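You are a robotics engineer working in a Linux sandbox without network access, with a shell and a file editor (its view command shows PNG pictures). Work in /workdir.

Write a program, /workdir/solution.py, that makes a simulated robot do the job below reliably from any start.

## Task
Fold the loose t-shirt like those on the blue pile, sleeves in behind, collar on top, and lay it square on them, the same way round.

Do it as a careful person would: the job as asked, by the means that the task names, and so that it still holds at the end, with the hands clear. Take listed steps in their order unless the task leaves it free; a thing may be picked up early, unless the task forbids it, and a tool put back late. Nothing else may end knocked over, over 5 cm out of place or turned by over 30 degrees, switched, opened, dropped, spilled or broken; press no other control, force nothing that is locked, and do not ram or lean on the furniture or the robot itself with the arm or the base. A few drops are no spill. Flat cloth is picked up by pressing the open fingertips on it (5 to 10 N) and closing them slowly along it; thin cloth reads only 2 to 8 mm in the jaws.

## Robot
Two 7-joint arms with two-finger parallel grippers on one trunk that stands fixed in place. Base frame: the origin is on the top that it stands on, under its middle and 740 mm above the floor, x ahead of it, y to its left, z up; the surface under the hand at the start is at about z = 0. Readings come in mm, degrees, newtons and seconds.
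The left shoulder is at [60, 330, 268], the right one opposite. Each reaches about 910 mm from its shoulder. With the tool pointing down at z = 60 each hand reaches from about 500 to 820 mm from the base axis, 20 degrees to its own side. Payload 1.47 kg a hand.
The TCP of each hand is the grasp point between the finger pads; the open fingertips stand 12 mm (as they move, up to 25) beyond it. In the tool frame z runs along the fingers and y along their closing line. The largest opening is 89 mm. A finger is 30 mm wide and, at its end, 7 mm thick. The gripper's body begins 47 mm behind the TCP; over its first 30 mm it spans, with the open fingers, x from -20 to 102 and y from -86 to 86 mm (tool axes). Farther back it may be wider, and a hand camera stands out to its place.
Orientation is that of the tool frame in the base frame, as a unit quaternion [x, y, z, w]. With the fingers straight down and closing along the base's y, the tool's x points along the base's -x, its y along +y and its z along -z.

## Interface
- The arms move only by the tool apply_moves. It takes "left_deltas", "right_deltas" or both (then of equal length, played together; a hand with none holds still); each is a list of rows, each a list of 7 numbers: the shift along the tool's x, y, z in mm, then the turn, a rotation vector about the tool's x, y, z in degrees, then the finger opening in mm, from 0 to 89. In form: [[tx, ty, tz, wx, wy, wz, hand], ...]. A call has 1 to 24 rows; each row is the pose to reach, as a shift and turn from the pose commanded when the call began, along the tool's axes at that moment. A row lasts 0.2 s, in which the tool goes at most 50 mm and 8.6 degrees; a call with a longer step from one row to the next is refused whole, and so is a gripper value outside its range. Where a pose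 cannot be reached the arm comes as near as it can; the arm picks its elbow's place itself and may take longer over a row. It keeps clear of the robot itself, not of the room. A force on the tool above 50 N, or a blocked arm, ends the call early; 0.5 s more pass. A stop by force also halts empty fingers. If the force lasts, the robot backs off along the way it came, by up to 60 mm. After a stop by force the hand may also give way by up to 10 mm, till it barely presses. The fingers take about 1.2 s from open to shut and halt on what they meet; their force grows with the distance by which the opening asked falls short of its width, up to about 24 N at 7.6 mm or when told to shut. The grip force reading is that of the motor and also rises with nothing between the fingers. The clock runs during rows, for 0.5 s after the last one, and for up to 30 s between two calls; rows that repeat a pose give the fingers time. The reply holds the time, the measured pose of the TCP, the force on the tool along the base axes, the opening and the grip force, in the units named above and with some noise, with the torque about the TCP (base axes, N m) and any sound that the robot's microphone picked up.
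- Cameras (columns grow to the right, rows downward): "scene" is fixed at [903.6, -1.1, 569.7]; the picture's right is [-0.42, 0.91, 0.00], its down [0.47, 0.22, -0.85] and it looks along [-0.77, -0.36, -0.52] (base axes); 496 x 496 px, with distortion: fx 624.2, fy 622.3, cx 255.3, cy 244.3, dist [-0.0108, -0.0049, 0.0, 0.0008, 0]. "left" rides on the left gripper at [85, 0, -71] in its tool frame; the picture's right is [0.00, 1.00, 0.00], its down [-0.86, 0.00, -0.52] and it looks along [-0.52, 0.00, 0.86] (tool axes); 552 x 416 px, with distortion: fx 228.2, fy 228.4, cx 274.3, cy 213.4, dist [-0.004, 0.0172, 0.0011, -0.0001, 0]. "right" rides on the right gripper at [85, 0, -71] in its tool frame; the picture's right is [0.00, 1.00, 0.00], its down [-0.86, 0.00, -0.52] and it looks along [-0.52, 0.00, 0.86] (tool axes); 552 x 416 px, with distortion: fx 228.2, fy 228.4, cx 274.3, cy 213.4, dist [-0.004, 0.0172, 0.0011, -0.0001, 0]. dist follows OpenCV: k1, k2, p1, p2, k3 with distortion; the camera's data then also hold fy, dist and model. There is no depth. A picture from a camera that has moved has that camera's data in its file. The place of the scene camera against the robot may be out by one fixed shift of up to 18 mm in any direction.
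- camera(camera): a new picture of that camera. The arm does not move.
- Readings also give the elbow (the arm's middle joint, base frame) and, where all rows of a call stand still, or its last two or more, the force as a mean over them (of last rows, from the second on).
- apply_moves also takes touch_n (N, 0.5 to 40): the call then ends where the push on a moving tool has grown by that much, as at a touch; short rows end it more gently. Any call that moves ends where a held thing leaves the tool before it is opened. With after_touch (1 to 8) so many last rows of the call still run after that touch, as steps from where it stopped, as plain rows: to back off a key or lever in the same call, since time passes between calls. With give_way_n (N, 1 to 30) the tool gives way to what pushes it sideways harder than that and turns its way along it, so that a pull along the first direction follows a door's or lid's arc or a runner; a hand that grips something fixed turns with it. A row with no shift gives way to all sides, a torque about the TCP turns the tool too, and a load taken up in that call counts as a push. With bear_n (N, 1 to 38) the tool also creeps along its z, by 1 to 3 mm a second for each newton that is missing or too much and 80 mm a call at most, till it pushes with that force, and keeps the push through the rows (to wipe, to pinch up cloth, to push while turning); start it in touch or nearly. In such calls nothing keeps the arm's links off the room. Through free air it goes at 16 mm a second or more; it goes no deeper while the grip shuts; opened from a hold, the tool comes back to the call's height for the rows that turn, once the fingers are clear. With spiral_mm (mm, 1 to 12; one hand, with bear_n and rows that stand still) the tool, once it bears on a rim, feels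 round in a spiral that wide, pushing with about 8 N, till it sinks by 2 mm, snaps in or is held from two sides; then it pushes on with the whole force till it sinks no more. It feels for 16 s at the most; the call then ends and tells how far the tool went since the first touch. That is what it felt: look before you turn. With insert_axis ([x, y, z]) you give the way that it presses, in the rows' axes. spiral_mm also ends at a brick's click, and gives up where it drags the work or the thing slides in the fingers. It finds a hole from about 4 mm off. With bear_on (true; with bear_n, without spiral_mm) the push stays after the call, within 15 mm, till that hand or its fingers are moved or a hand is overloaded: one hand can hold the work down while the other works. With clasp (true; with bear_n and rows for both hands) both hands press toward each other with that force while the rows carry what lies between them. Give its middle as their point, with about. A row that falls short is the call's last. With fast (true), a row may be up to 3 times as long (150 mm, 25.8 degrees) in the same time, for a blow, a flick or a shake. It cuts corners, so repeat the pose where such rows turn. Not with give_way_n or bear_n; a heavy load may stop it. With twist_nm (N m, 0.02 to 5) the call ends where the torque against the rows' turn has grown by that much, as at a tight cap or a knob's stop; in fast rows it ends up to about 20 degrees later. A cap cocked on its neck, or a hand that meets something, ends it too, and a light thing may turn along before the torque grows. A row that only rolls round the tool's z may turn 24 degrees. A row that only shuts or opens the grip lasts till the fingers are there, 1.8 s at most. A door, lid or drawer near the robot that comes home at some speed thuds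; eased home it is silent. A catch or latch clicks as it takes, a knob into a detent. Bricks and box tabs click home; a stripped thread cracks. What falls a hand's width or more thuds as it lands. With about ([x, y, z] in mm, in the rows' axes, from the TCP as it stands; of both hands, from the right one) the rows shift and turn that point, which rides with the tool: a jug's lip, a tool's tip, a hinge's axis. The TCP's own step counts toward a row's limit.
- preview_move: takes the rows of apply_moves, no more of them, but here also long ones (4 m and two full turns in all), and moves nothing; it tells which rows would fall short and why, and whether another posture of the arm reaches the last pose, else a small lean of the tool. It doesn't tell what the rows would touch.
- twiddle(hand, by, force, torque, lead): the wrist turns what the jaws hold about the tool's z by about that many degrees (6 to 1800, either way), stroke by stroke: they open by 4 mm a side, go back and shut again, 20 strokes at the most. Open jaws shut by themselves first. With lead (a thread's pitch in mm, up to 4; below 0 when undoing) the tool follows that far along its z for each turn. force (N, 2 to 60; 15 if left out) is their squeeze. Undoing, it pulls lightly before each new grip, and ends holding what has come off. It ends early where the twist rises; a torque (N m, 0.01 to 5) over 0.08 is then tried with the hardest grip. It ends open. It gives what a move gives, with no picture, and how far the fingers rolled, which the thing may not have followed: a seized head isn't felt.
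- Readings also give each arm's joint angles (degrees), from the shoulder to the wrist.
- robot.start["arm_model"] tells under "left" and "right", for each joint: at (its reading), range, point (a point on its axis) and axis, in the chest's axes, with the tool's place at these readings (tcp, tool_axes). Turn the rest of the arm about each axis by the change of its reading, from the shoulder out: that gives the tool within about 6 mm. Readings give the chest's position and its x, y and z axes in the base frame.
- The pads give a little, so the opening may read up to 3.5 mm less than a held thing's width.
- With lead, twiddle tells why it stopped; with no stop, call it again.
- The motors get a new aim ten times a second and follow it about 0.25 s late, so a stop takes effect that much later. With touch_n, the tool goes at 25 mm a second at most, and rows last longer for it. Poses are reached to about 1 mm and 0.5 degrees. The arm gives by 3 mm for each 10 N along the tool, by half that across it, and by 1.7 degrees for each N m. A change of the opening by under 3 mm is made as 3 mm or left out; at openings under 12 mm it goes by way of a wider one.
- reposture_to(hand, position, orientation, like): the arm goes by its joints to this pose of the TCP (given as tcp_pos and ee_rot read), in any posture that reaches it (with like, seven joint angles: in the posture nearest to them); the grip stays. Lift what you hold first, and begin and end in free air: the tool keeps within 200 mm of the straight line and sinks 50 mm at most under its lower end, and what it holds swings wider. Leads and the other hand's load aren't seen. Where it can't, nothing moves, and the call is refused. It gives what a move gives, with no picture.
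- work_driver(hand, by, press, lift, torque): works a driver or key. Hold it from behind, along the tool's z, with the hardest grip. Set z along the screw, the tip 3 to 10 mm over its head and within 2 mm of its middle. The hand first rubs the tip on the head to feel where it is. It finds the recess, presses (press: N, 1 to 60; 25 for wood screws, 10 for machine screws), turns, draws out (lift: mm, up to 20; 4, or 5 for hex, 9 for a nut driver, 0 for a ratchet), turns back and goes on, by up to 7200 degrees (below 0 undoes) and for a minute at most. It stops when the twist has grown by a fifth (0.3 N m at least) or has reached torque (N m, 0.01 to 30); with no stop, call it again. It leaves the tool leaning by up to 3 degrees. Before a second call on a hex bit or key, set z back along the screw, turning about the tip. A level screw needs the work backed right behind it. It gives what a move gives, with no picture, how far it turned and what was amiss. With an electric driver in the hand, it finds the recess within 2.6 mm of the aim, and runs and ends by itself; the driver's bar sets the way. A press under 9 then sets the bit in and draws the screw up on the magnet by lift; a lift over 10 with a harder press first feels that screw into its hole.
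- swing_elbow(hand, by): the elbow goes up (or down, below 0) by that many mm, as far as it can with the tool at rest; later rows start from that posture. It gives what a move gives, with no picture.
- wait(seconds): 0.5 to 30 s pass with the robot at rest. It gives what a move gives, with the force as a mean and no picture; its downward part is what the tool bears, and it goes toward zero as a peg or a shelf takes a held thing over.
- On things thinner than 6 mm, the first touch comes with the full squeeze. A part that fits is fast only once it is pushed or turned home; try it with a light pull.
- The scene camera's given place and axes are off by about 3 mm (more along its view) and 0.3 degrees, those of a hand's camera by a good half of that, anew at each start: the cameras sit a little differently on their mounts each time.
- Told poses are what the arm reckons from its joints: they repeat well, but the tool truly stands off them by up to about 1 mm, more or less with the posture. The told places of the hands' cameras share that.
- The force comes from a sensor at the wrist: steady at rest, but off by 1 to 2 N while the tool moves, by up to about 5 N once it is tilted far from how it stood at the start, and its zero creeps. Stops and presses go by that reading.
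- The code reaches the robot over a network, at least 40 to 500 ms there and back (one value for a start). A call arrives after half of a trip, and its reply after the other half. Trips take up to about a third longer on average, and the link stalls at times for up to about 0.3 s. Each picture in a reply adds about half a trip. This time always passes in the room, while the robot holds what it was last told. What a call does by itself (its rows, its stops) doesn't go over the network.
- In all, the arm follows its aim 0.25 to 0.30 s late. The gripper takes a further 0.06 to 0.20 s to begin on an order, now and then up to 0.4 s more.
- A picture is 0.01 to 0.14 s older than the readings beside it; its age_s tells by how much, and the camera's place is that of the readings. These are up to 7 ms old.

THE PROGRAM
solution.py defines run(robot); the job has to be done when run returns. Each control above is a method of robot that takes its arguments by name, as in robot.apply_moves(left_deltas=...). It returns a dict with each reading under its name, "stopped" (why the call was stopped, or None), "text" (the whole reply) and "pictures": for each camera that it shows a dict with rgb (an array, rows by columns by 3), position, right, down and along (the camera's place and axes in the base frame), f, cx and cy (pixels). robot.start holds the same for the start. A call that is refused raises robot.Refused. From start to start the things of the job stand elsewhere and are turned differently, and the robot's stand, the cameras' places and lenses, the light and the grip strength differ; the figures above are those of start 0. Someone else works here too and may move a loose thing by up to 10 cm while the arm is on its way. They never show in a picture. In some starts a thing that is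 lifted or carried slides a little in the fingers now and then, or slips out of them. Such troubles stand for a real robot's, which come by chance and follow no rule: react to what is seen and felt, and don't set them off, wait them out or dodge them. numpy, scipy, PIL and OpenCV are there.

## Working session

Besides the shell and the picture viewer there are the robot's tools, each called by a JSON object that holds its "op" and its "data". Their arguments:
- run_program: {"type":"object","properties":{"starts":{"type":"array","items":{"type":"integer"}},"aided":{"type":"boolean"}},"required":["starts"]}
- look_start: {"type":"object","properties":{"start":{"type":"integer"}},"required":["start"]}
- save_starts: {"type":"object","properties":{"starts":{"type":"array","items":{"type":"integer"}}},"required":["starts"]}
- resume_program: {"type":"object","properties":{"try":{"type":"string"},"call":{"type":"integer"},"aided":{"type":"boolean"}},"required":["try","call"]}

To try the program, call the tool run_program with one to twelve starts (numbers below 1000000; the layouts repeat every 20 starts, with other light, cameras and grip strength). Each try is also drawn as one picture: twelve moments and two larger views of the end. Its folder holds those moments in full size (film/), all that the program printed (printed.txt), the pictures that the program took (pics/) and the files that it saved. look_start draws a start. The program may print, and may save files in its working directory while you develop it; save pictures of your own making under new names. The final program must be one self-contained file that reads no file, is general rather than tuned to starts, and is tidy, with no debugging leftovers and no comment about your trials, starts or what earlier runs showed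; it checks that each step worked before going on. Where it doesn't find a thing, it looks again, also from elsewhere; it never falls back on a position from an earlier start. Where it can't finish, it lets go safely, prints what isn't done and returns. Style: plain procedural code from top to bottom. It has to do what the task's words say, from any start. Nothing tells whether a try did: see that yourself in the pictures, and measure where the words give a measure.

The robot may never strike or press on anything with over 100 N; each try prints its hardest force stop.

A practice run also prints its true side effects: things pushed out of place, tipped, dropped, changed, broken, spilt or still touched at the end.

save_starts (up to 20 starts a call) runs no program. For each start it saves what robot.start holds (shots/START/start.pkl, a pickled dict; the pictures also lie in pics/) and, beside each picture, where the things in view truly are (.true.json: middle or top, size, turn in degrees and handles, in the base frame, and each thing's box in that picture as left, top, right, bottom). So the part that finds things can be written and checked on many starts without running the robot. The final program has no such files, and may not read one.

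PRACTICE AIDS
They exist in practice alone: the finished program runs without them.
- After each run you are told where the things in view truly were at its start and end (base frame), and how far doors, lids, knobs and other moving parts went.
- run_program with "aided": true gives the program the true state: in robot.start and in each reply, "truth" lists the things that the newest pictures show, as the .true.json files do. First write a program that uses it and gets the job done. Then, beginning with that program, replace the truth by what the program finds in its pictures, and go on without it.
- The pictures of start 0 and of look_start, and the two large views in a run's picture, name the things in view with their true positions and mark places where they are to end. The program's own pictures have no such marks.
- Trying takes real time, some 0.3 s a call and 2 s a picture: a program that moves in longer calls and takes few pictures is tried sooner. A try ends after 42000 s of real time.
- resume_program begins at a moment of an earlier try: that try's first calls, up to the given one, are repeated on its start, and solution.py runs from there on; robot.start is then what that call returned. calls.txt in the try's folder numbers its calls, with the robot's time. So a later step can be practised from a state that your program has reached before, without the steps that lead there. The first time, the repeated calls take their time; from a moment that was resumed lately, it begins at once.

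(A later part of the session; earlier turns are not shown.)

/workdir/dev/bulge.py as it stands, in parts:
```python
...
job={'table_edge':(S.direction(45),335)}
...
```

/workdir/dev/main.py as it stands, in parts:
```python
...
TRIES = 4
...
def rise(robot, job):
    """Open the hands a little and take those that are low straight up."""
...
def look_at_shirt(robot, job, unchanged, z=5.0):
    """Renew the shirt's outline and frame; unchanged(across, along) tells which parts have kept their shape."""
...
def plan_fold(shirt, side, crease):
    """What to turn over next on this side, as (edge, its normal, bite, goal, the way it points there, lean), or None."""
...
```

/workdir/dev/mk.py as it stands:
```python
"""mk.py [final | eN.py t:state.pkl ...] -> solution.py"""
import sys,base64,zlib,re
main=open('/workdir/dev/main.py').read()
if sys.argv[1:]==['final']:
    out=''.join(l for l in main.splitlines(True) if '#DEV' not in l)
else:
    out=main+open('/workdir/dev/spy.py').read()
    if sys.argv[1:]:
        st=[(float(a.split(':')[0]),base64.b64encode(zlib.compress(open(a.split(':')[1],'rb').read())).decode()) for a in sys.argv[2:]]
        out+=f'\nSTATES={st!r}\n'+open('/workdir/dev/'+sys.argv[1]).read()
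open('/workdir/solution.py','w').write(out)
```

```bash
cd /workdir && sed -n '420,900p' dev/main.py
```

```text
    return measure_pile(job, pictures[1], spot, top_height(pictures, spot))


def find_pile(robot, job):
    """Look around between the arms for the pile."""
    for bearing, distance in ((60, 300), (63, 400), (35, 300), (85, 320)):
        spot = ARM_BASE["right"] + distance * direction(bearing)
        glimpse = measure_pile(job, look_at_pile(robot, job, spot), spot, 30)
        job["pile"] = glimpse and survey_pile(robot, job, glimpse["frame"][0])
        if job["pile"]:
            return
    raise Trouble("the pile was not found")


def edge_offset(job, picture, edge, normal, z):
    """How far beyond this point the cloth really ends. A mishap if it doesn't lie as it was last seen."""
    steps = np.arange(-30.0, 30.0, 0.5)
    points = flat(edge) + z * UP + steps[None, :, None] * normal + np.arange(-8, 9, 2)[:, None, None] * np.cross(UP, normal)
    offset = np.median(is_blue(colours_at(picture, points)).sum(axis=1)) * 0.5 - 30
    grid = level_grid(edge, 80, z)
    outline = (job["shirt"]["outline"] - grid[0, 0])[:, :2].astype(np.int32)
    covered = cv2.fillPoly(np.zeros(grid.shape[:2], np.uint8), [outline], 1)
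    bare = is_pale(colours_at(picture, grid)) & ~grown(covered == 0, 12)
    if abs(offset) > 18 or bare.sum() > 300:
        raise Mishap("the shirt has moved")
    return offset


# ---------------------------------------------------------------- handling cloth

def pinch(robot, job, hand, edge, normal, yaw, bite=32.0, thickness=4.0, overlap=1.0, scoop=0.0, adjust=10.0):
    """Take hold of an edge. The inner finger pins the cloth while the outer one, lower by the scoop angle, gathers it."""
    centre, lean = flat(edge) - normal * (overlap + bite / 2), -scoop * normal
    move(robot, job, hand, [(centre + (thickness + 45) * UP, yaw, lean, bite)])
    offset = edge_offset(job, take_picture(robot, hand), edge, normal, thickness / 2)
    centre = centre + normal * np.clip(offset, -adjust, adjust)
    move(robot, job, hand, [(centre + (thickness + 5) * UP, yaw, lean, bite)], pace=25)
    if np.linalg.norm(pose_now(job, hand)[0] - centre - (thickness + 5) * UP) > 12:
        raise Mishap(f"the {hand} hand does not reach the edge")
    move(robot, job, hand, [(centre - 6 * UP, yaw, lean, bite)], pace=5, touch_n=4)
    tip = pose_now(job, hand)[0]
    inward = np.sin(np.radians(scoop)) * UP - np.cos(np.radians(scoop)) * normal
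    openings = np.linspace(bite, 0, int(bite / 5) + 1)
    stops = [(tip + inward * (bite - max(opening, 4)) / 2, yaw, lean, opening) for opening in openings]
    move(robot, job, hand, stops, bear_n=7)
    job["holding"].append(hand)
    check_grip(job)


def arc(start, goal, height, count):
    """The stops of a swing that turns the held edge over, from one (fingertip, yaw, lean) to another."""
    stops = []
    for part in np.arange(1, count + 1) / count:
        eased = (part + (1 - np.cos(np.pi * part)) / 2) / 2
        tip = start[0] + eased * (goal[0] - start[0]) + height * np.sin(np.pi * part) * UP
        stops.append((tip, start[1] + part * (goal[1] - start[1]), start[2] + part * (goal[2] - start[2]), 0))
    return stops


def let_go(robot, job, way, smooth):
    """Open with the lower finger at rest; then either wipe the edge down the way it points, or draw back from it."""
    paths = {}
    for hand in job["holding"]:
        tip, yaw, lean = pose_now(job, hand)
        _, closing, fingers = tool_rotation(yaw, lean).as_matrix().T
        opened, splay = tip - 15 * closing * np.sign(closing @ way), lean - (lean @ way) * way
        paths[hand] = [((tip + opened) / 2, yaw, lean, 15), (opened, yaw, lean, 30)]
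        if smooth:
            wipe = [tip + ahead * way + z * UP for ahead, z in ((36, 7), (40, -5), (40, -5), (40, 60))]
            paths[hand] += [(tip + 6 * way + 7 * UP, yaw, splay + (lean - splay) / 4, 30),
                            *[(place, yaw, splay, 30) for place in wipe]]
        else:
            clear = opened - 44 * fingers + 6 * way
            paths[hand] += [(clear + 22 * fingers, yaw, lean, 30), (clear, yaw, lean, 30),
                            (clear + 75 * UP, yaw, (lean + splay) / 2, 30)]
    job["holding"] = []
    move_hands(robot, job, paths, pace=16)


def fold_edge(robot, job, edge, normal, bite, goal, way, lean, height):
    """Pinch an edge with the right hand and turn it over onto the goal, where it points this way."""
    yaw = nearest_turn(heading(normal) + 90, WORK_HEADING + 180, 180)
    pinch(robot, job, "right", edge, normal, yaw, bite)
    start = pose_now(job, "right")
    tip = flat(goal) - (bite - 2) * way + height * UP
    span = np.linalg.norm(flat(tip - start[0]))
    end = (tip, nearest_turn(heading(way) + 90, yaw, 180), -lean * way)
    move(robot, job, "right", arc(start, end, max(30.0, 0.35 * span), int(max(8, span / 16))))
    let_go(robot, job, way, smooth=True)


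def press(robot, job, hand, frame, spots):
    """Pat the cloth flat with the fingertips at each spot (across, along, height to aim at), which takes about 10 N."""
    yaw, pat = heading(frame[2]) + 90, []
    for across, along, z in spots:
        spot = from_frame(frame, [across, along], z)
        if min(reach(arm, spot) for arm in SIDE) < NEAREST:
            continue
        move(robot, job, hand, [*pat, (spot + 50 * UP, yaw, UPRIGHT, 44)])
        arrived = np.linalg.norm(pose_now(job, hand)[0] - spot - 50 * UP) < 6
        pat = [(spot + lift * UP, yaw, UPRIGHT, 44) for lift in (10, 0, 0, 36, 50)] if arrived else []
    if pat:
        move(robot, job, hand, pat)


def slide_shirt(robot, job, spot, target):
    """Bear on this spot of the shirt with the spread fingertips and slide it until its frame is the target."""
    shirt = job["shirt"]
    start, goal = from_frame(shirt["frame"], spot), from_frame(target, spot)
    yaw = nearest_turn(heading(shirt["frame"][2]), WORK_HEADING + 180, 180)
    goal_yaw = yaw + nearest_turn(heading(target[2]) - heading(shirt["frame"][2]), 0, 360)
    move(robot, job, "right", [(start + (height - SPREAD_RISE) * UP, yaw, UPRIGHT, 89) for height in (60, 15)])
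    move(robot, job, "right", [(start - (6 + SPREAD_RISE) * UP, yaw, UPRIGHT, 89)], pace=5, touch_n=3)
    goal = goal + pose_now(job, "right")[0][2] * UP
    beyond = goal + 0.07 * flat(goal - start)    # the ends lag behind, and coming back straightens the cloth
    move(robot, job, "right", [(place, goal_yaw, UPRIGHT, 89) for place in (beyond, beyond, goal)], pace=16, bear_n=4)
    move(robot, job, "right", [(goal + 60 * UP, goal_yaw, UPRIGHT, 89)])
    shirt.update(frame=target, outline=from_frame(target, to_frame(shirt["frame"], shirt["outline"])))


def find_corners(thing, depth, inset):
    """Where each hand takes the near end of a shirt or packet, in its frame: this far in from its sides at this depth."""
    local = to_frame(thing["frame"], thing["outline"])
    places = span_at(local, local[:, 1].min() + depth) + [inset, -inset]
    return {hand: np.array([place, local[np.abs(local[:, 0] - place) < 10, 1].min() + 1])
            for hand, place in zip(SIDE, places)}


def pinch_corners(robot, job, frame, corners, **grip):
    """Take two corners at the near end, right hand first. Gives half the distance between them."""
    _, across, along = frame
    yaw = heading(along) + 90
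    take_posture(robot, job, "right", (from_frame(frame, corners["right"] + [0, 100], 160), yaw, UPRIGHT, 89), -28)
    pinch(robot, job, "right", from_frame(frame, corners["right"]), -along, yaw, **grip)
    tip = pose_now(job, "right")[0]
    above = from_frame(frame, corners["left"] + [-20, 100], 130)
    move_hands(robot, job, {"right": [(tip + 7 * UP, yaw, -10 * across, 0), (tip + 9 * UP, yaw, -28 * across, 0)],
                            "left": [((pose_now(job, "left")[0] + above) / 2, yaw, UPRIGHT, 40), (above, yaw, UPRIGHT, 40)]})
    pinch(robot, job, "left", from_frame(frame, corners["left"]), -along, yaw, **grip)
    return (corners["right"][0] - corners["left"][0]) / 2


def side_by_side(frame, half, along, z, lean):
    """A stop for each hand on a line across the frame, leaning back along it, the wrists apart and off the left base."""
    wrist = from_frame(frame, [-half, along + 220 * np.sin(np.radians(lean))])
    dodge = np.clip((270 - reach("left", wrist)) / 3.5, 0, 18) * min(lean / 40, 1)
    splay = {"left": 7 - dodge, "right": 16 + dodge}
    yaw = nearest_turn(heading(frame[2]) + 90, 135, 360)
    return {hand: (from_frame(frame, [side * half, along], z), yaw, -lean * frame[2] - side * splay[hand] * frame[1], 0)
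            for hand, side in SIDE.items()}


def carry(robot, job, stops, pace):
    move_hands(robot, job, {hand: [stop[hand] for stop in stops] for hand in SIDE}, pace=pace)


# ---------------------------------------------------------------- the steps of the job

def plan_fold(shirt, side, crease):
    """What to turn over next on this side, as (edge, its normal, bite, goal, the way it points there, lean), or None."""
    origin, across, along = shirt["frame"]
    frame = origin, side * across, along
    local = to_frame(frame, shirt["outline"])
    grip = local[local[:, 0].argmax()]
    if grip[0] < crease + 16:
        return None
    if grip[0] > shirt["half"] + 40:
        sleeve = local[(local[:, 0] > shirt["half"] + 15) & (local[:, 1] > 0.4 * shirt["length"])]
        upper, lower = sleeve[(sleeve @ [1, 0.15]).argmax()], sleeve[(sleeve @ [0.3, -1]).argmax()]
        grip, normal = lower + 0.45 * (upper - lower), [upper[1] - lower[1] + 1, lower[0] - upper[0]]
        bite, goal, way, lean = 32, [2 * crease - grip[0], grip[1] + 10], [-1, -0.66], 35
    elif grip[0] > crease + 28 and grip[1] < 0.3 * shirt["length"]:
        grip = local[(local @ [1, -0.25]).argmax()]
        normal = grip - local[np.linalg.norm(local - grip, axis=1) < 28].mean(axis=0)
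        bite, goal, way, lean = 26, [2 * (crease - 8) - shirt["half"], 6], [-1, -1], 22
    else:
        normal, bite, goal, way, lean = [1, 0], 32, [2 * crease - grip[0] - 12, grip[1]], [-1, 0], 22
    normal, way = (unit(from_frame(frame, vector) - origin) for vector in (normal, way))
    lean = lean if side < 0 else max(lean - 25, 0)    # leaning away from its base, the wrist would flip
    return from_frame(frame, grip), normal, bite, from_frame(frame, goal), way, lean


def fold_side(robot, job, side):
    """Fold in the sleeve, then the hem's corner and whatever else is outside the crease; slide the shirt to reach them."""
    shirt, crease = job["shirt"], job["pile"]["width"] / 2 + 9 + 3 * side
    for _ in range(2 * TRIES):
        plan = plan_fold(shirt, side, crease)
        if plan is None:
            return
        origin, _, along = shirt["frame"]
        distance = reach("right", plan[0])
        try:
            if NEAREST < distance < FARTHEST:
                on_sleeve = side < 0 and to_frame(shirt["frame"], plan[0])[1] > 0.45 * shirt["length"]
                fold_edge(robot, job, *plan, height=19 if on_sleeve else 14)
            else:
                shift = (np.clip(distance, NEAREST + 20, FARTHEST - 20) - distance) * unit(plan[0] - ARM_BASE["right"])
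                slide_shirt(robot, job, [0, 0.45 * shirt["length"]], make_frame(origin + shift, heading(along)))
        except Mishap as mishap:
            print("Looking again:", mishap)
            rise(robot, job)
        look_at_shirt(robot, job, lambda across, along: side * across < 60)
    raise Trouble("a side would not stay folded in")


def make_strip(robot, job):
    """Fold both sides in and press their creases and the sleeves."""
    shirt = job["shirt"]
    fold_side(robot, job, 1)
    fold_side(robot, job, -1)
    save(job, "strip")  #DEV
    local = to_frame(shirt["frame"], shirt["outline"])
    places = shirt["length"] * np.array([0.18, 0.41, 0.64, 0.86])
    spots = [*[(span_at(local, place)[1] - 12, place, -3) for place in places],
             *[(0, shirt["length"] * part, 2) for part in (0.75, 0.63)],
             *[(span_at(local, place)[0] + 12, place, -3) for place in places[::-1]]]
    press(robot, job, "right", shirt["frame"], spots)
    look_at_shirt(robot, job, lambda across, along: along > 0)


def hem_corners(shirt):
    return find_corners(shirt, depth=30, inset=24)


def work_site(job, left_grip):
    """The frame for the strip: the hem within both hands' reach, the whole of it on the table and clear of the pile."""
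    length, (normal, limit) = job["shirt"]["length"], job["table_edge"]
    strip = np.array([[across, along] for across in (-100, 100) for along in np.linspace(0, length - 20, 12)])
    pile = cKDTree(job["pile"]["outline"])

    def margin(frame):
        grip, points = from_frame(frame, left_grip), from_frame(frame, strip)
        return min(FARTHEST - reach("left", grip), reach("right", grip) - 165, limit + 9 - (points @ normal).max(),
                   (pile.query(points)[0].min() - 15) / 2) - 2 * abs(heading(frame[2]) - WORK_HEADING + 2)

    sites = [make_frame(ARM_BASE["right"] + [x, y, 0], angle) for x in range(180, 280, 5) for y in range(-140, -40, 5)
             for angle in WORK_HEADING + np.arange(-22, 1, 5)]
    return max(sites, key=margin)


def bring_within_reach(robot, job):
    shirt = job["shirt"]
    for _ in range(TRIES):
        left_grip, ends = hem_corners(shirt)["left"] + [0, 16], [[0, 0], [0, shirt["length"]]]
        site = work_site(job, left_grip)
        misses = np.linalg.norm(from_frame(shirt["frame"], ends) - from_frame(site, ends), axis=1)
        print("site", site[0] @ AA, site[0] @ BB, heading(site[2]), left_grip, misses, reach("left", from_frame(shirt["frame"], left_grip)))  #DEV
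        if (misses < [18, 35]).all() and reach("left", from_frame(shirt["frame"], left_grip)) < FARTHEST:
            return
        along = 0.5 * shirt["length"]
        slide_shirt(robot, job, [span_at(to_frame(shirt["frame"], shirt["outline"]), along).mean(), along], site)
        look_at_shirt(robot, job, lambda across, along: along < 0.9 * shirt["length"])
    raise Trouble("the shirt could not be slid within reach of both hands")


def turn_hem_over(robot, job):
    shirt = job["shirt"]
    frame = shirt["frame"]
    _, across, along = frame
    local = to_frame(frame, shirt["outline"])
    half = pinch_corners(robot, job, frame, hem_corners(shirt), thickness=6)
    middle = np.mean([span_at(local, part * shirt["length"]).mean() for part in (0.75, 0.82, 0.88)])
    end = min(2 * (shirt["length"] - job["pile"]["length"]), shirt["length"] - 26)
    starts, paths = {hand: pose_now(job, hand) for hand in SIDE}, {}
    for hand, splay in (("left", 15), ("right", np.clip(92 - 1.2 * half, 8, 32))):    # keeps the wrists apart
        tip, yaw, _ = starts[hand]
        goal = from_frame(frame, [middle + SIDE[hand] * half, end - to_frame(frame, tip)[1]], 19)
        paths[hand] = arc(starts[hand], (goal, yaw, -25 * along - SIDE[hand] * splay * across), 150, 24)
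    onward = True
    try:
        move_hands(robot, job, paths)
    except Mishap as mishap:
        if len(job["holding"]) != 1:
            raise
        held = job["holding"][0]
        done = np.argmin([np.linalg.norm(stop[0] - pose_now(job, held)[0]) for stop in paths[held]])
        onward = done > 4    # a corner that is lost early falls back to where it lay
        print(f"Going {'on' if onward else 'back'} with one hand:", mishap)
        for hand, (tip, yaw, lean) in starts.items():
            rest = paths[hand][done:] if onward else [*paths[hand][done::-1], (tip + 6 * UP - 5 * along, yaw, lean, 0)]
            paths[hand] = [(place + (hand != held) * 45 * UP, *stance) for place, *stance in rest]
        move_hands(robot, job, paths)
    let_go(robot, job, along if onward else -along, smooth=onward)


def fold_in_half(robot, job):
    """Fold the hem up to the collar, press the packet, and check it against the pile."""
    shirt = job["shirt"]
    for _ in range(TRIES):
        bring_within_reach(robot, job)
        save(job, "slid")  #DEV
        try:
            turn_hem_over(robot, job)
        except Mishap as mishap:
            print("Looking again:", mishap)
            rise(robot, job)
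        park(robot, job, "left")
        look_at_shirt(robot, job, lambda across, along: along > 0.6 * shirt["length"], z=10)
        if to_frame(shirt["frame"], shirt["outline"])[:, 1].min() > 0.2 * shirt["length"]:
            return
        fold_side(robot, job, 1)
        fold_side(robot, job, -1)
    raise Trouble("the hem could not be folded up")


def press_packet(robot, job):
    shirt, pile = job["shirt"], job["pile"]
    packet = measure_packet(shirt["outline"], heading(shirt["frame"][2]))
    describe_pile(job, packet)  #DEV
    if max(abs(packet[size] - pile[size]) for size in ("width", "length")) > 40 or packet["fill"] < 0.8:
        raise Trouble("the fold came out crooked")
    edge, fold = packet["width"] / 2 - 12, 35 - packet["length"] / 2
    spots = [*[(edge, fold + along, 0) for along in (125, 70, 0)], *[(across, fold, 0) for across in (40, 0, -40)],
             *[(-edge, fold + along, 0) for along in (0, 70, 125)], *[(across, fold + 95, 4) for across in (-35, 35)]]
    press(robot, job, "right", packet["frame"], spots)
    look_at_shirt(robot, job, lambda across, along: along > 0, z=10)


def lift_packet(robot, job, high):
    """Take the packet by its fold and lift it until it hangs. Gives half the distance between the hands."""
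    packet = measure_packet(job["shirt"]["outline"], heading(job["shirt"]["frame"][2]))
    describe_pile(job, packet)  #DEV
    frame = packet["frame"]
    half = pinch_corners(robot, job, frame, find_corners(packet, depth=45, inset=28),
                         bite=40, thickness=14, overlap=-1, scoop=12, adjust=0)
    job["home"] = make_frame((pose_now(job, "left")[0] + pose_now(job, "right")[0]) / 2, heading(frame[2])), half
    ascent = [(10, 80, 0), (35, 190, 5), (35, high, 5)]
    carry(robot, job, [side_by_side(job["home"][0], half, along, z, lean) for along, z, lean in ascent], 22)
    return half


def measure_sway(robot, job, half, high):
    """How far to the right of its fold the packet's lower end hangs, by its right corner."""
    across, along = np.meshgrid(np.arange(30.0, 150.0), np.arange(-25.0, 100.0))
    points = from_frame(job["home"][0], np.dstack([across, along]), high - 165)
    corner = 30 + (is_blue(colours_at(take_picture(robot, "right"), points)).sum(axis=0) > 3).sum()
    sway = corner - half - 27
    print("## sway", corner, sway)  #DEV
    if abs(sway) > 45:
        raise Mishap("the packet hangs crooked")
    return 0.8 * (sway - np.clip(sway, -4, 4))    # some of it is the cloth curling


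def check_pile(robot, job, half, high):
    """Carry the packet to before the pile, where the hands' cameras see whether that still lies where it did."""
    for shift in (0, 0, 70, -60):
        frame, top = job["pile"]["frame"], job["pile"]["top"]
        carry(robot, job, [side_by_side(frame, half, 230 + shift, high, 5)], 30)
        seen = (measure_pile(job, take_picture(robot, "right"), frame[0], top)
                or measure_pile(job, take_picture(robot, "left"), frame[0], top))
        describe_pile(job, seen)  #DEV
        if seen:
            slant = 5 * seen["frame"][2]    # seen from here, the face of the fold adds to the outline
            seen = make_frame(seen["frame"][0] - slant, heading(seen["frame"][2]))
            if np.linalg.norm(seen[0] - frame[0]) < 9 and abs(heading(seen[2]) - heading(frame[2])) < 3:
                return
            job["pile"]["frame"] = seen
    raise Trouble("the pile is no longer in sight")


def set_down(robot, job):
    """Let go of the cloth; a packet that hangs from the hands is first laid down, clear of the table's edge."""
    if job["holding"] and job["home"]:
        (frame, half), high = job["home"], pose_now(job, job["holding"][0])[0][2]
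        descent = [(95, high)] if high > 200 else []
        descent += [(along, z) for along, z in ((95, 200), (45, 130), (-10, 65)) if z < high]
        job["holding"] = []
        carry(robot, job, [side_by_side(frame, half, along, z, 0) for along, z in (*descent, (-55, 22))], 22)
    job["home"] = None
    rise(robot, job)


def bring_over_pile(robot, job):
    """Hang the packet over the pile's collar. Gives the stops that lay it down, away from the collar."""
    top, length = job["pile"]["top"], job["pile"]["length"]
    high, collar, fold = top + length + 22, -length / 2, length / 2
    half = lift_packet(robot, job, high)
    sway = measure_sway(robot, job, half, high)
    check_pile(robot, job, half, high)
    frame = job["pile"]["frame"]
    frame = make_frame(from_frame(frame, [-2 - sway / 2, 6]), heading(frame[2]) + 2.5 - np.degrees(sway / 200))
    lean = 55 - np.clip((reach("right", from_frame(frame, [half, fold + 180])) - 630) / 3, 0, 20)
    carry(robot, job, [side_by_side(frame, half, collar + 50, high, lean - 3),
                       side_by_side(frame, half, collar, high - 10, lean)], 30)
    descent = [(collar, 194), (collar + 36, 154), (0, 94), (fold - 61, 52), (fold - 36, 20)]
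    return [side_by_side(frame, half, along, top + z, lean) for along, z in descent]


def lay_on_pile(robot, job):
    for _ in range(TRIES):
        try:
            stops = bring_over_pile(robot, job)
            break
        except Mishap as mishap:
            print("Looking again:", mishap)
            set_down(robot, job)
            park(robot, job, "left")
            look_at_shirt(robot, job, lambda across, along: along > 0, z=10)
    else:
        raise Trouble("the packet could not be carried to the pile")
    job["home"] = None
    try:
        carry(robot, job, stops, 15)
    except Mishap as mishap:
        if len(job["holding"]) != 1:
            raise
        print("Going on with one hand:", mishap)
        z = pose_now(job, "right")[0][2]
        carry(robot, job, [stop for stop in stops[:-1] if stop["right"][0][2] < z] + stops[-1:], 15)
    let_go(robot, job, job["pile"]["frame"][2], smooth=False)
    rise(robot, job)


def smooth_pile(robot, job):
    pile = job["pile"]
    fold, top = pile["length"] / 2 - 35, pile["top"] + 10
    spots = [*[(across, fold, top) for across in (62, 0, -62)], *[(across, fold - 65, top + 1) for across in (-62, 0, 62)],
             *[(across, fold - 125, top + 4) for across in (62, 0, -62)]]
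    park(robot, job, "right")
    press(robot, job, "left", pile["frame"], spots)
    park(robot, job, "left")


def inspect_pile(robot, job):
    """The pile must have grown in height, but not in outline."""
    before = job["pile"]
    after = survey_pile(robot, job, before["frame"][0])
    if not after or after["top"] < before["top"] + 8:
        raise Trouble("the shirt is not seen on the pile")
    extent = np.abs(to_frame(before["frame"], after["outline"])).max(axis=0)
    overhang = max(extent[0] - before["width"] / 2, extent[1] - before["length"] / 2)
    if overhang > 25 or after["frame"][2] @ before["frame"][2] < 0.98:
        raise Trouble(f"the shirt lies askew on the pile, {overhang:.0f} mm over its edge")
    print(f"Done: the shirt lies folded on the pile, at most {max(overhang, 0):.0f} mm over its edges.")


def get_ready(robot, job):
    park(robot, job, "left")
    find_shirt(robot, job)
    find_pile(robot, job)
    look_at_shirt(robot, job, lambda across, along: along > 0)


def run(robot):
    job = {"reply": robot.start, "holding": [], "home": None}
    robot = Spy(robot, job)  #DEV
    steps = [(get_ready, "finding the shirt and the pile"), (make_strip, "folding the sides in"),
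             (fold_in_half, "folding it in half"), (press_packet, "pressing it"),
             (lay_on_pile, "laying it on the pile"), (smooth_pile, "smoothing it"), (inspect_pile, "the last check")]
    for number, (step, _) in enumerate(steps):
        try:
            step(robot, job)
            save(job, step.__name__)  #DEV
        except (Trouble, Mishap, robot.Refused) as trouble:
            print(f"Stopped: {trouble}. Not done: {', '.join(name for _, name in steps[number:])}.")
            try:
                set_down(robot, job)
            except (Mishap, robot.Refused) as mishap:
                print("The hands could not be drawn clear:", mishap)
            return
    finale(robot, job)  #DEV
```

```bash
cd /workdir && python3 - <<'E'
p='dev/main.py'
s=open(p).read()
s=s.replace('def plan_fold(shirt, side, crease):','def plan_fold(shirt, side, crease, corner_bite):')
s=s.replace('bite, goal, way, lean = 26, [2 * (crease - 8) - shirt["half"], 6], [-1, -1], 22','bite, goal, way, lean = corner_bite, [2 * (crease - 8) - shirt["half"], 6], [-1, -1], 22')
s=s.replace('''    shirt, crease = job["shirt"], job["pile"]["width"] / 2 + 9 + 3 * side
    for _ in range(2 * TRIES):
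        plan = plan_fold(shirt, side, crease)
''','''    shirt, crease, corner_bite = job["shirt"], job["pile"]["width"] / 2 + 9 + 3 * side, 26
    for _ in range(2 * TRIES):
        plan = plan_fold(shirt, side, crease, corner_bite)
''')
s=s.replace('''            print("Looking again:", mishap)
            rise(robot, job)
        look_at_shirt(robot, job, lambda across, along: side * across < 60)
''','''            print("Looking again:", mishap)
            corner_bite = 34    # a wider bite holds better, though it rumples the corner more
            rise(robot, job)
        look_at_shirt(robot, job, lambda across, along: side * across < 60)
''')
open(p,'w').write(s)
E
python3 dev/mk.py final; diff solution.py dev/final_063.py; awk 'length>125' solution.py; python3 -m pyflakes solution.py; python3 -c "import solution"; python3 dev/sway.py 063; cp solution.py dev/final_070.py
```

```text
570c570
< def plan_fold(shirt, side, crease, corner_bite):
---
> def plan_fold(shirt, side, crease):
586c586
<         bite, goal, way, lean = corner_bite, [2 * (crease - 8) - shirt["half"], 6], [-1, -1], 22
---
>         bite, goal, way, lean = 26, [2 * (crease - 8) - shirt["half"], 6], [-1, -1], 22
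596c596
<     shirt, crease, corner_bite = job["shirt"], job["pile"]["width"] / 2 + 9 + 3 * side, 26
---
>     shirt, crease = job["shirt"], job["pile"]["width"] / 2 + 9 + 3 * side
598c598
<         plan = plan_fold(shirt, side, crease, corner_bite)
---
>         plan = plan_fold(shirt, side, crease)
612d611
<             corner_bite = 34    # a wider bite holds better, though it rumples the corner more
063_start160 z=270 sway 13 collar-end -6 middle -4 fold-end 0
063_start161 z=276 sway 2 collar-end 4 middle 5 fold-end 7
063_start162 z=274 sway 2 collar-end 2 middle 3 fold-end 5
063_start164 z=270 sway 5 collar-end 4 middle 4 fold-end 5
063_start165 z=272 sway 13 collar-end 8 middle 5 fold-end 2
063_start166 z=277 sway 5 collar-end -0 middle 4 fold-end 5
063_start170 z=272 sway 8 collar-end -0 middle 2 fold-end 7
063_start173 z=275 sway 7 collar-end -0 middle -2 fold-end -4
063_start175 z=272 sway 3 collar-end 10 middle 11 fold-end 6
063_start178 z=277 sway 0 collar-end -4 middle -6 fold-end -5
[5.8 1.8 2.2 2.6] [4.3 4.8 4.7 4.2]
[ 1.   -0.1  -0.13 -0.08]
python3.13: No module named pyflakes
```

{"op": "run_program", "data": {"starts": [163,167,168,169,171,172,174,176,177,179,184,195]}}

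```text
start 163: the program ran to its end; ended at 336 s after 147 calls; force stops 0; side effects: none; picture: runs/070_start163/film.png
truly, at the start (base frame, mm): blue t-shirt middle [444.0, -403.0, 2.0], its own corners (two of the hem, then the upper outer ends) [[441.0, -688.0, 2.0], [173.0, -491.0, 2.0], [309.0, -161.0, 3.0], [716.0, -460.0, 3.0]], the middle of its top edge [565.0, -240.0, 2.0], 100% lying open; folded blue t-shirt middle [159.0, -115.0, 31.0], turned 116.0 degrees; folded blue t-shirt middle [149.0, -114.0, 10.0], turned 113.0 degrees
truly, at the end (base frame, mm): blue t-shirt middle [162.0, -114.0, 53.0], its own corners (two of the hem, then the upper outer ends) [[125.0, -190.0, 48.0], [68.0, -114.0, 46.0], [140.0, -189.0, 57.0], [90.0, -91.0, 60.0]], the middle of its top edge [47.0, -160.0, 33.0], 29% lying open; folded blue t-shirt middle [159.0, -115.0, 31.0], turned 116.0 degrees; folded blue t-shirt middle [149.0, -114.0, 10.0], turned 113.0 degrees
Done: the shirt lies folded on the pile, at most 6 mm over its edges.

start 167: the program ran to its end; ended at 296 s after 142 calls; force stops 0; side effects: none; picture: runs/070_start167/film.png
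truly, at the start (base frame, mm): blue t-shirt middle [501.0, -401.0, 2.0], its own corners (two of the hem, then the upper outer ends) [[466.0, -684.0, 2.0], [221.0, -459.0, 2.0], [393.0, -146.0, 3.0], [764.0, -488.0, 3.0]], the middle of its top edge [638.0, -252.0, 2.0], 100% lying open; folded blue t-shirt middle [169.0, -75.0, 31.0], turned 143.0 degrees; folded blue t-shirt middle [159.0, -84.0, 10.0], turned 140.0 degrees
truly, at the end (base frame, mm): blue t-shirt middle [181.0, -70.0, 54.0], its own corners (two of the hem, then the upper outer ends) [[161.0, -149.0, 46.0], [92.0, -122.0, 46.0], [191.0, -146.0, 58.0], [122.0, -72.0, 58.0]], the middle of its top edge [114.0, -163.0, 43.0], 28% lying open; folded blue t-shirt middle [169.0, -75.0, 31.0], turned 143.0 degrees; folded blue t-shirt middle [159.0, -84.0, 10.0], turned 140.0 degrees
Done: the shirt lies folded on the pile, at most 11 mm over its edges.

start 168: the program ran to its end; ended at 301 s after 150 calls; force stops 0; side effects: none; picture: runs/070_start168/film.png
truly, at the start (base frame, mm): blue t-shirt middle [436.0, -429.0, 2.0], its own corners (two of the hem, then the upper outer ends) [[396.0, -712.0, 2.0], [155.0, -482.0, 2.0], [333.0, -172.0, 3.0], [697.0, -521.0, 3.0]], the middle of its top edge [576.0, -283.0, 2.0], 100% lying open; folded blue t-shirt middle [202.0, -85.0, 31.0], turned 150.0 degrees; folded blue t-shirt middle [194.0, -95.0, 10.0], turned 147.0 degrees
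truly, at the end (base frame, mm): blue t-shirt middle [218.0, -76.0, 53.0], its own corners (two of the hem, then the upper outer ends) [[206.0, -170.0, 46.0], [141.0, -145.0, 47.0], [240.0, -134.0, 51.0], [148.0, -88.0, 60.0]], the middle of its top edge [156.0, -176.0, 43.0], 28% lying open; folded blue t-shirt middle [202.0, -85.0, 31.0], turned 150.0 degrees; folded blue t-shirt middle [194.0, -95.0, 10.0], turned 147.0 degrees
Done: the shirt lies folded on the pile, at most 14 mm over its edges.

start 169: the program ran to its end; ended at 285 s after 139 calls; force stops 0; side effects: none; picture: runs/070_start169/film.png
truly, at the start (base frame, mm): blue t-shirt middle [484.0, -398.0, 2.0], its own corners (two of the hem, then the upper outer ends) [[409.0, -673.0, 2.0], [200.0, -414.0, 2.0], [415.0, -129.0, 3.0], [732.0, -522.0, 3.0]], the middle of its top edge [642.0, -270.0, 2.0], 100% lying open; folded blue t-shirt middle [209.0, -87.0, 31.0], turned 123.0 degrees; folded blue t-shirt middle [194.0, -83.0, 10.0], turned 120.0 degrees
truly, at the end (base frame, mm): blue t-shirt middle [219.0, -82.0, 53.0], its own corners (two of the hem, then the upper outer ends) [[170.0, -147.0, 43.0], [122.0, -90.0, 46.0], [210.0, -148.0, 60.0], [167.0, -76.0, 61.0]], the middle of its top edge [123.0, -145.0, 43.0], 28% lying open; folded blue t-shirt middle [209.0, -87.0, 31.0], turned 123.0 degrees; folded blue t-shirt middle [194.0, -83.0, 10.0], turned 120.0 degrees
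Done: the shirt lies folded on the pile, at most 8 mm over its edges.

start 171: the program ran to its end; ended at 320 s after 150 calls; force stops 0; side effects: none; picture: runs/070_start171/film.png
truly, at the start (base frame, mm): blue t-shirt middle [443.0, -385.0, 2.0], its own corners (two of the hem, then the upper outer ends) [[414.0, -669.0, 2.0], [165.0, -448.0, 2.0], [330.0, -132.0, 3.0], [708.0, -466.0, 3.0]], the middle of its top edge [578.0, -233.0, 2.0], 100% lying open; folded blue t-shirt middle [222.0, -43.0, 31.0], turned 143.0 degrees; folded blue t-shirt middle [212.0, -52.0, 10.0], turned 141.0 degrees
truly, at the end (base frame, mm): blue t-shirt middle [230.0, -37.0, 53.0], its own corners (two of the hem, then the upper outer ends) [[213.0, -130.0, 46.0], [134.0, -90.0, 47.0], [239.0, -107.0, 55.0], [163.0, -37.0, 58.0]], the middle of its top edge [163.0, -132.0, 43.0], 28% lying open; folded blue t-shirt middle [223.0, -43.0, 31.0], turned 143.0 degrees; folded blue t-shirt middle [213.0, -52.0, 10.0], turned 141.0 degrees
Done: the shirt lies folded on the pile, at most 10 mm over its edges.

start 172: the program ran to its end; ended at 301 s after 140 calls; force stops 0; side effects: none; picture: runs/070_start172/film.png
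truly, at the start (base frame, mm): blue t-shirt middle [469.0, -439.0, 2.0], its own corners (two of the hem, then the upper outer ends) [[390.0, -713.0, 2.0], [184.0, -452.0, 2.0], [402.0, -170.0, 3.0], [715.0, -566.0, 3.0]], the middle of its top edge [628.0, -313.0, 2.0], 100% lying open; folded blue t-shirt middle [244.0, -24.0, 31.0], turned 142.0 degrees; folded blue t-shirt middle [233.0, -33.0, 10.0], turned 140.0 degrees
truly, at the end (base frame, mm): blue t-shirt middle [254.0, -18.0, 53.0], its own corners (two of the hem, then the upper outer ends) [[222.0, -107.0, 47.0], [171.0, -85.0, 51.0], [271.0, -82.0, 57.0], [194.0, -18.0, 57.0]], the middle of its top edge [182.0, -106.0, 43.0], 28% lying open; folded blue t-shirt middle [244.0, -24.0, 31.0], turned 142.0 degrees; folded blue t-shirt middle [233.0, -33.0, 10.0], turned 140.0 degrees
Done: the shirt lies folded on the pile, at most 4 mm over its edges.

start 174: the program ran to its end; ended at 288 s after 150 calls; force stops 0; side effects: none; picture: runs/070_start174/film.png
truly, at the start (base frame, mm): blue t-shirt middle [490.0, -413.0, 2.0], its own corners (two of the hem, then the upper outer ends) [[410.0, -687.0, 2.0], [205.0, -424.0, 2.0], [426.0, -144.0, 3.0], [736.0, -542.0, 3.0]], the middle of its top edge [650.0, -289.0, 2.0], 100% lying open; folded blue t-shirt middle [224.0, -58.0, 31.0], turned 122.0 degrees; folded blue t-shirt middle [210.0, -55.0, 10.0], turned 119.0 degrees
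truly, at the end (base frame, mm): blue t-shirt middle [237.0, -61.0, 53.0], its own corners (two of the hem, then the upper outer ends) [[186.0, -143.0, 48.0], [149.0, -95.0, 51.0], [229.0, -135.0, 51.0], [175.0, -47.0, 57.0]], the middle of its top edge [146.0, -132.0, 43.0], 28% lying open; folded blue t-shirt middle [225.0, -58.0, 31.0], turned 122.0 degrees; folded blue t-shirt middle [211.0, -55.0, 10.0], turned 119.0 degrees
Done: the shirt lies folded on the pile, at most 16 mm over its edges.

start 176: the program ran to its end; ended at 297 s after 133 calls; force stops 0; side effects: none; picture: runs/070_start176/film.png
truly, at the start (base frame, mm): blue t-shirt middle [474.0, -410.0, 2.0], its own corners (two of the hem, then the upper outer ends) [[516.0, -692.0, 2.0], [220.0, -540.0, 2.0], [302.0, -192.0, 3.0], [751.0, -424.0, 3.0]], the middle of its top edge [567.0, -230.0, 2.0], 100% lying open; folded blue t-shirt middle [221.0, -50.0, 31.0], turned 147.0 degrees; folded blue t-shirt middle [212.0, -60.0, 10.0], turned 144.0 degrees
truly, at the end (base frame, mm): blue t-shirt middle [228.0, -44.0, 53.0], its own corners (two of the hem, then the upper outer ends) [[224.0, -136.0, 47.0], [143.0, -112.0, 49.0], [246.0, -116.0, 56.0], [173.0, -50.0, 56.0]], the middle of its top edge [161.0, -141.0, 43.0], 28% lying open; folded blue t-shirt middle [221.0, -50.0, 31.0], turned 147.0 degrees; folded blue t-shirt middle [212.0, -60.0, 10.0], turned 144.0 degrees
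Done: the shirt lies folded on the pile, at most 9 mm over its edges.

start 177: the program ran to its end; ended at 358 s after 150 calls; force stops 0; side effects: none; picture: runs/070_start177/film.png
truly, at the start (base frame, mm): blue t-shirt middle [459.0, -399.0, 2.0], its own corners (two of the hem, then the upper outer ends) [[399.0, -678.0, 2.0], [175.0, -432.0, 2.0], [374.0, -135.0, 3.0], [713.0, -508.0, 3.0]], the middle of its top edge [609.0, -262.0, 2.0], 100% lying open; folded blue t-shirt middle [232.0, -38.0, 31.0], turned 126.0 degrees; folded blue t-shirt middle [215.0, -33.0, 10.0], turned 124.0 degrees
truly, at the end (base frame, mm): blue t-shirt middle [247.0, -35.0, 54.0], its own corners (two of the hem, then the upper outer ends) [[212.0, -94.0, 48.0], [158.0, -69.0, 53.0], [223.0, -101.0, 55.0], [192.0, -26.0, 65.0]], the middle of its top edge [149.0, -105.0, 43.0], 28% lying open; folded blue t-shirt middle [232.0, -38.0, 31.0], turned 126.0 degrees; folded blue t-shirt middle [215.0, -33.0, 10.0], turned 124.0 degrees
Done: the shirt lies folded on the pile, at most 7 mm over its edges.

start 179: the program ran to its end; ended at 313 s after 147 calls; force stops 0; side effects: none; picture: runs/070_start179/film.png
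truly, at the start (base frame, mm): blue t-shirt middle [449.0, -438.0, 2.0], its own corners (two of the hem, then the upper outer ends) [[360.0, -710.0, 2.0], [163.0, -441.0, 2.0], [391.0, -167.0, 3.0], [690.0, -574.0, 3.0]], the middle of its top edge [612.0, -318.0, 2.0], 100% lying open; folded blue t-shirt middle [181.0, -130.0, 31.0], turned 130.0 degrees; folded blue t-shirt middle [164.0, -127.0, 10.0], turned 128.0 degrees
truly, at the end (base frame, mm): blue t-shirt middle [195.0, -129.0, 53.0], its own corners (two of the hem, then the upper outer ends) [[148.0, -211.0, 50.0], [107.0, -154.0, 54.0], [189.0, -198.0, 52.0], [129.0, -111.0, 58.0]], the middle of its top edge [111.0, -203.0, 43.0], 27% lying open; folded blue t-shirt middle [183.0, -129.0, 31.0], turned 131.0 degrees; folded blue t-shirt middle [166.0, -127.0, 10.0], turned 128.0 degrees
Done: the shirt lies folded on the pile, at most 10 mm over its edges.

start 184: the program ran to its end; ended at 303 s after 150 calls; force stops 0; side effects: none; picture: runs/070_start184/film.png
truly, at the start (base frame, mm): blue t-shirt middle [484.0, -372.0, 2.0], its own corners (two of the hem, then the upper outer ends) [[477.0, -657.0, 2.0], [211.0, -456.0, 2.0], [352.0, -128.0, 3.0], [754.0, -432.0, 3.0]], the middle of its top edge [606.0, -210.0, 2.0], 100% lying open; folded blue t-shirt middle [204.0, -79.0, 31.0], turned 145.0 degrees; folded blue t-shirt middle [195.0, -89.0, 10.0], turned 143.0 degrees
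truly, at the end (base frame, mm): blue t-shirt middle [205.0, -80.0, 53.0], its own corners (two of the hem, then the upper outer ends) [[183.0, -161.0, 47.0], [135.0, -141.0, 51.0], [218.0, -155.0, 57.0], [139.0, -97.0, 57.0]], the middle of its top edge [135.0, -176.0, 37.0], 29% lying open; folded blue t-shirt middle [205.0, -79.0, 31.0], turned 145.0 degrees; folded blue t-shirt middle [195.0, -89.0, 10.0], turned 143.0 degrees
Done: the shirt lies folded on the pile, at most 7 mm over its edges.

start 195: the program ran to its end; ended at 305 s after 151 calls; force stops 0; side effects: none; picture: runs/070_start195/film.png
truly, at the start (base frame, mm): blue t-shirt middle [492.0, -380.0, 2.0], its own corners (two of the hem, then the upper outer ends) [[487.0, -665.0, 2.0], [220.0, -466.0, 2.0], [357.0, -137.0, 3.0], [763.0, -438.0, 3.0]], the middle of its top edge [612.0, -217.0, 2.0], 100% lying open; folded blue t-shirt middle [196.0, -85.0, 31.0], turned 134.0 degrees; folded blue t-shirt middle [182.0, -86.0, 10.0], turned 131.0 degrees
truly, at the end (base frame, mm): blue t-shirt middle [205.0, -80.0, 55.0], its own corners (two of the hem, then the upper outer ends) [[164.0, -191.0, 43.0], [116.0, -87.0, 56.0], [192.0, -142.0, 62.0], [152.0, -78.0, 63.0]], the middle of its top edge [147.0, -175.0, 47.0], 27% lying open; folded blue t-shirt middle [196.0, -86.0, 31.0], turned 134.0 degrees; folded blue t-shirt middle [182.0, -86.0, 10.0], turned 131.0 degrees
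Looking again: the right hand holds no cloth
Done: the shirt lies folded on the pile, at most 9 mm over its edges.
```

```bash
cd /workdir && cmp solution.py dev/final_070.py && python3 dev/bulge.py 070; python3 dev/sway.py 070; cat dev/w.py | head -60; ls runs/070_start163 runs/070_start163/film
```

```text
070_start163 pile 176x215 now 177x231 box 189 v -117..112 L: line    2@  95 med   7 ext   96 | R: line    2@   0 med   7 ext   93
070_start167 pile 173x215 now 181x228 box 188 v -112..115 L: line    1@  65 med   4 ext   88 | R: line    1@  65 med   5 ext  100
070_start168 pile 173x215 now 181x227 box 187 v -111..116 L: line    1@  15 med   2 ext   84 | R: line    4@ 100 med   6 ext  103
070_start169 pile 176x215 now 186x228 box 193 v -114..113 L: line    1@  65 med   4 ext   97 | R: line    1@  60 med   4 ext   96
070_start171 pile 173x214 now 181x227 box 191 v -116..110 L: line    1@  55 med   5 ext   94 | R: line    4@ -70 med   5 ext   98
070_start172 pile 172x214 now 178x222 box 181 v -110..112 L: line    1@  40 med   2 ext   89 | R: line    2@  70 med   1 ext   92
070_start174 pile 172x212 now 181x222 box 189 v -115..111 L: line    1@ -70 med   2 ext   84 | R: line    1@  70 med   9 ext  105
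070_start176 pile 172x214 now 182x226 box 191 v -117..110 L: line    2@  55 med   3 ext   94 | R: line    5@ -60 med   8 ext   96
070_start177 pile 173x214 now 179x233 box 186 v -117..115 L: line    1@  45 med   5 ext   90 | R: line    2@  80 med   3 ext   96
070_start179 pile 172x213 now 179x222 box 185 v -109..113 L: line    1@  55 med   3 ext   85 | R: line    1@ -20 med   4 ext   99
070_start184 pile 173x216 now 182x225 box 189 v -120..105 L: line    1@  -5 med   4 ext   94 | R: line    3@ -60 med   5 ext   95
070_start195 pile 173x215 now 183x221 box 189 v -113..110 L: line    1@   0 med   3 ext   90 | R: line    2@  15 med   6 ext   99
070_start163 z=273 sway 1 collar-end -5 middle 2 fold-end -1
070_start167 z=273 sway 11 collar-end 6 middle 6 fold-end 7
070_start168 z=273 sway -1 collar-end 8 middle 10 fold-end 7
070_start169 z=274 sway 5 collar-end -1 middle -0 fold-end 2
070_start171 z=273 sway -2 collar-end 2 middle 1 fold-end 5
070_start172 z=272 sway -4 collar-end 1 middle 2 fold-end 3
070_start174 z=270 sway 0 collar-end 10 middle 9 fold-end 3
070_start176 z=272 sway -4 collar-end 1 middle -2 fold-end 2
070_start177 z=273 sway -9 collar-end 3 middle 5 fold-end 7
070_start179 z=269 sway 4 collar-end 6 middle 6 fold-end 7
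070_start184 z=273 sway 2 collar-end 0 middle -1 fold-end 0
070_start195 z=274 sway -3 collar-end 6 middle 3 fold-end -2
[0.  3.3 3.4 3.5] [4.9 4.1 3.5 3.1]
[1.   0.03 0.09 0.13]
"""w.py run:name ... [cols=N] [s=scale]; name prefix t = top view, z = zoomed top view of the shirt area"""
import sys,glob,os,cv2,numpy as np
sys.path.insert(0,os.path.dirname(__file__))
from v import *
def pick(d,n):
    if n[0] in 'RSL':
        return [f for f in sorted(glob.glob(f'{d}/pics/*_'+{'R':'right','S':'scene','L':'left'}[n[0]]+'.png'))][int(n[1:])]
    return sorted(glob.glob(f'{d}/pics/{n}*.png'))[0]
if os.path.exists('dev/v.png'): os.remove('dev/v.png')
ims=[];cols=3;sc=1;d=None
for a in sys.argv[1:]:
    if a.startswith('cols='): cols=int(a[5:]);continue
    if a.startswith('s='): sc=float(a[2:]);continue
    if ':' in a:
        r,a=a.split(':'); r=r.split('_'); d=sorted(glob.glob(f'runs/{r[0]}*'+(f'start{r[1]}' if len(r)>1 else '')))[0]
    m=a[0] if a[0] in 'tzpf' else ''
    n=a[len(m):]
    if m=='f':
        f=sorted(glob.glob(f'{d}/film/{n}*.png'))[0]; im=cv2.imread(f)[:,:,::-1].copy()
    else:
        f=pick(d,n); p=load(f)
        im={'t':lambda:ttop(p,s=1.7),'z':lambda:ttop(p,a0=320,a1=900,b0=-240,b1=340,s=1.15),'p':lambda:ttop(p,z=55,a0=0,a1=400,b0=-110,b1=290,s=0.8),'':lambda:p['rgb']}[m]()
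    if sc!=1: im=cv2.resize(im,None,fx=sc,fy=sc,interpolation=cv2.INTER_AREA)
    im=np.ascontiguousarray((255*(im/255.)**0.8).astype('u1'))
    cv2.putText(im,os.path.basename(d)+' '+os.path.basename(f)[:-4],(5,14),0,0.45,(255,0,0),1); ims.append(im)
mont(ims,min(cols,len(ims)))
runs/070_start163:
calls.txt
film
film.png
pics
printed.txt
solution.py

runs/070_start163/film:
00_0s.png
01_18s.png
02_42s.png
03_62s.png
04_86s.png
05_106s.png
06_135s.png
07_162s.png
08_193s.png
09_231s.png
10_291s.png
11_336s.png
```

```bash
cd /workdir && python3 dev/w.py 070_163:pR-1 070_167:pR-1 070_168:pR-1 070_169:pR-1 070_171:pR-1 070_172:pR-1 070_174:pR-1 070_176:pR-1 070_177:pR-1 070_179:pR-1 070_184:pR-1 070_195:pR-1 cols=4 s=0.8
```

```text
(no output)
```

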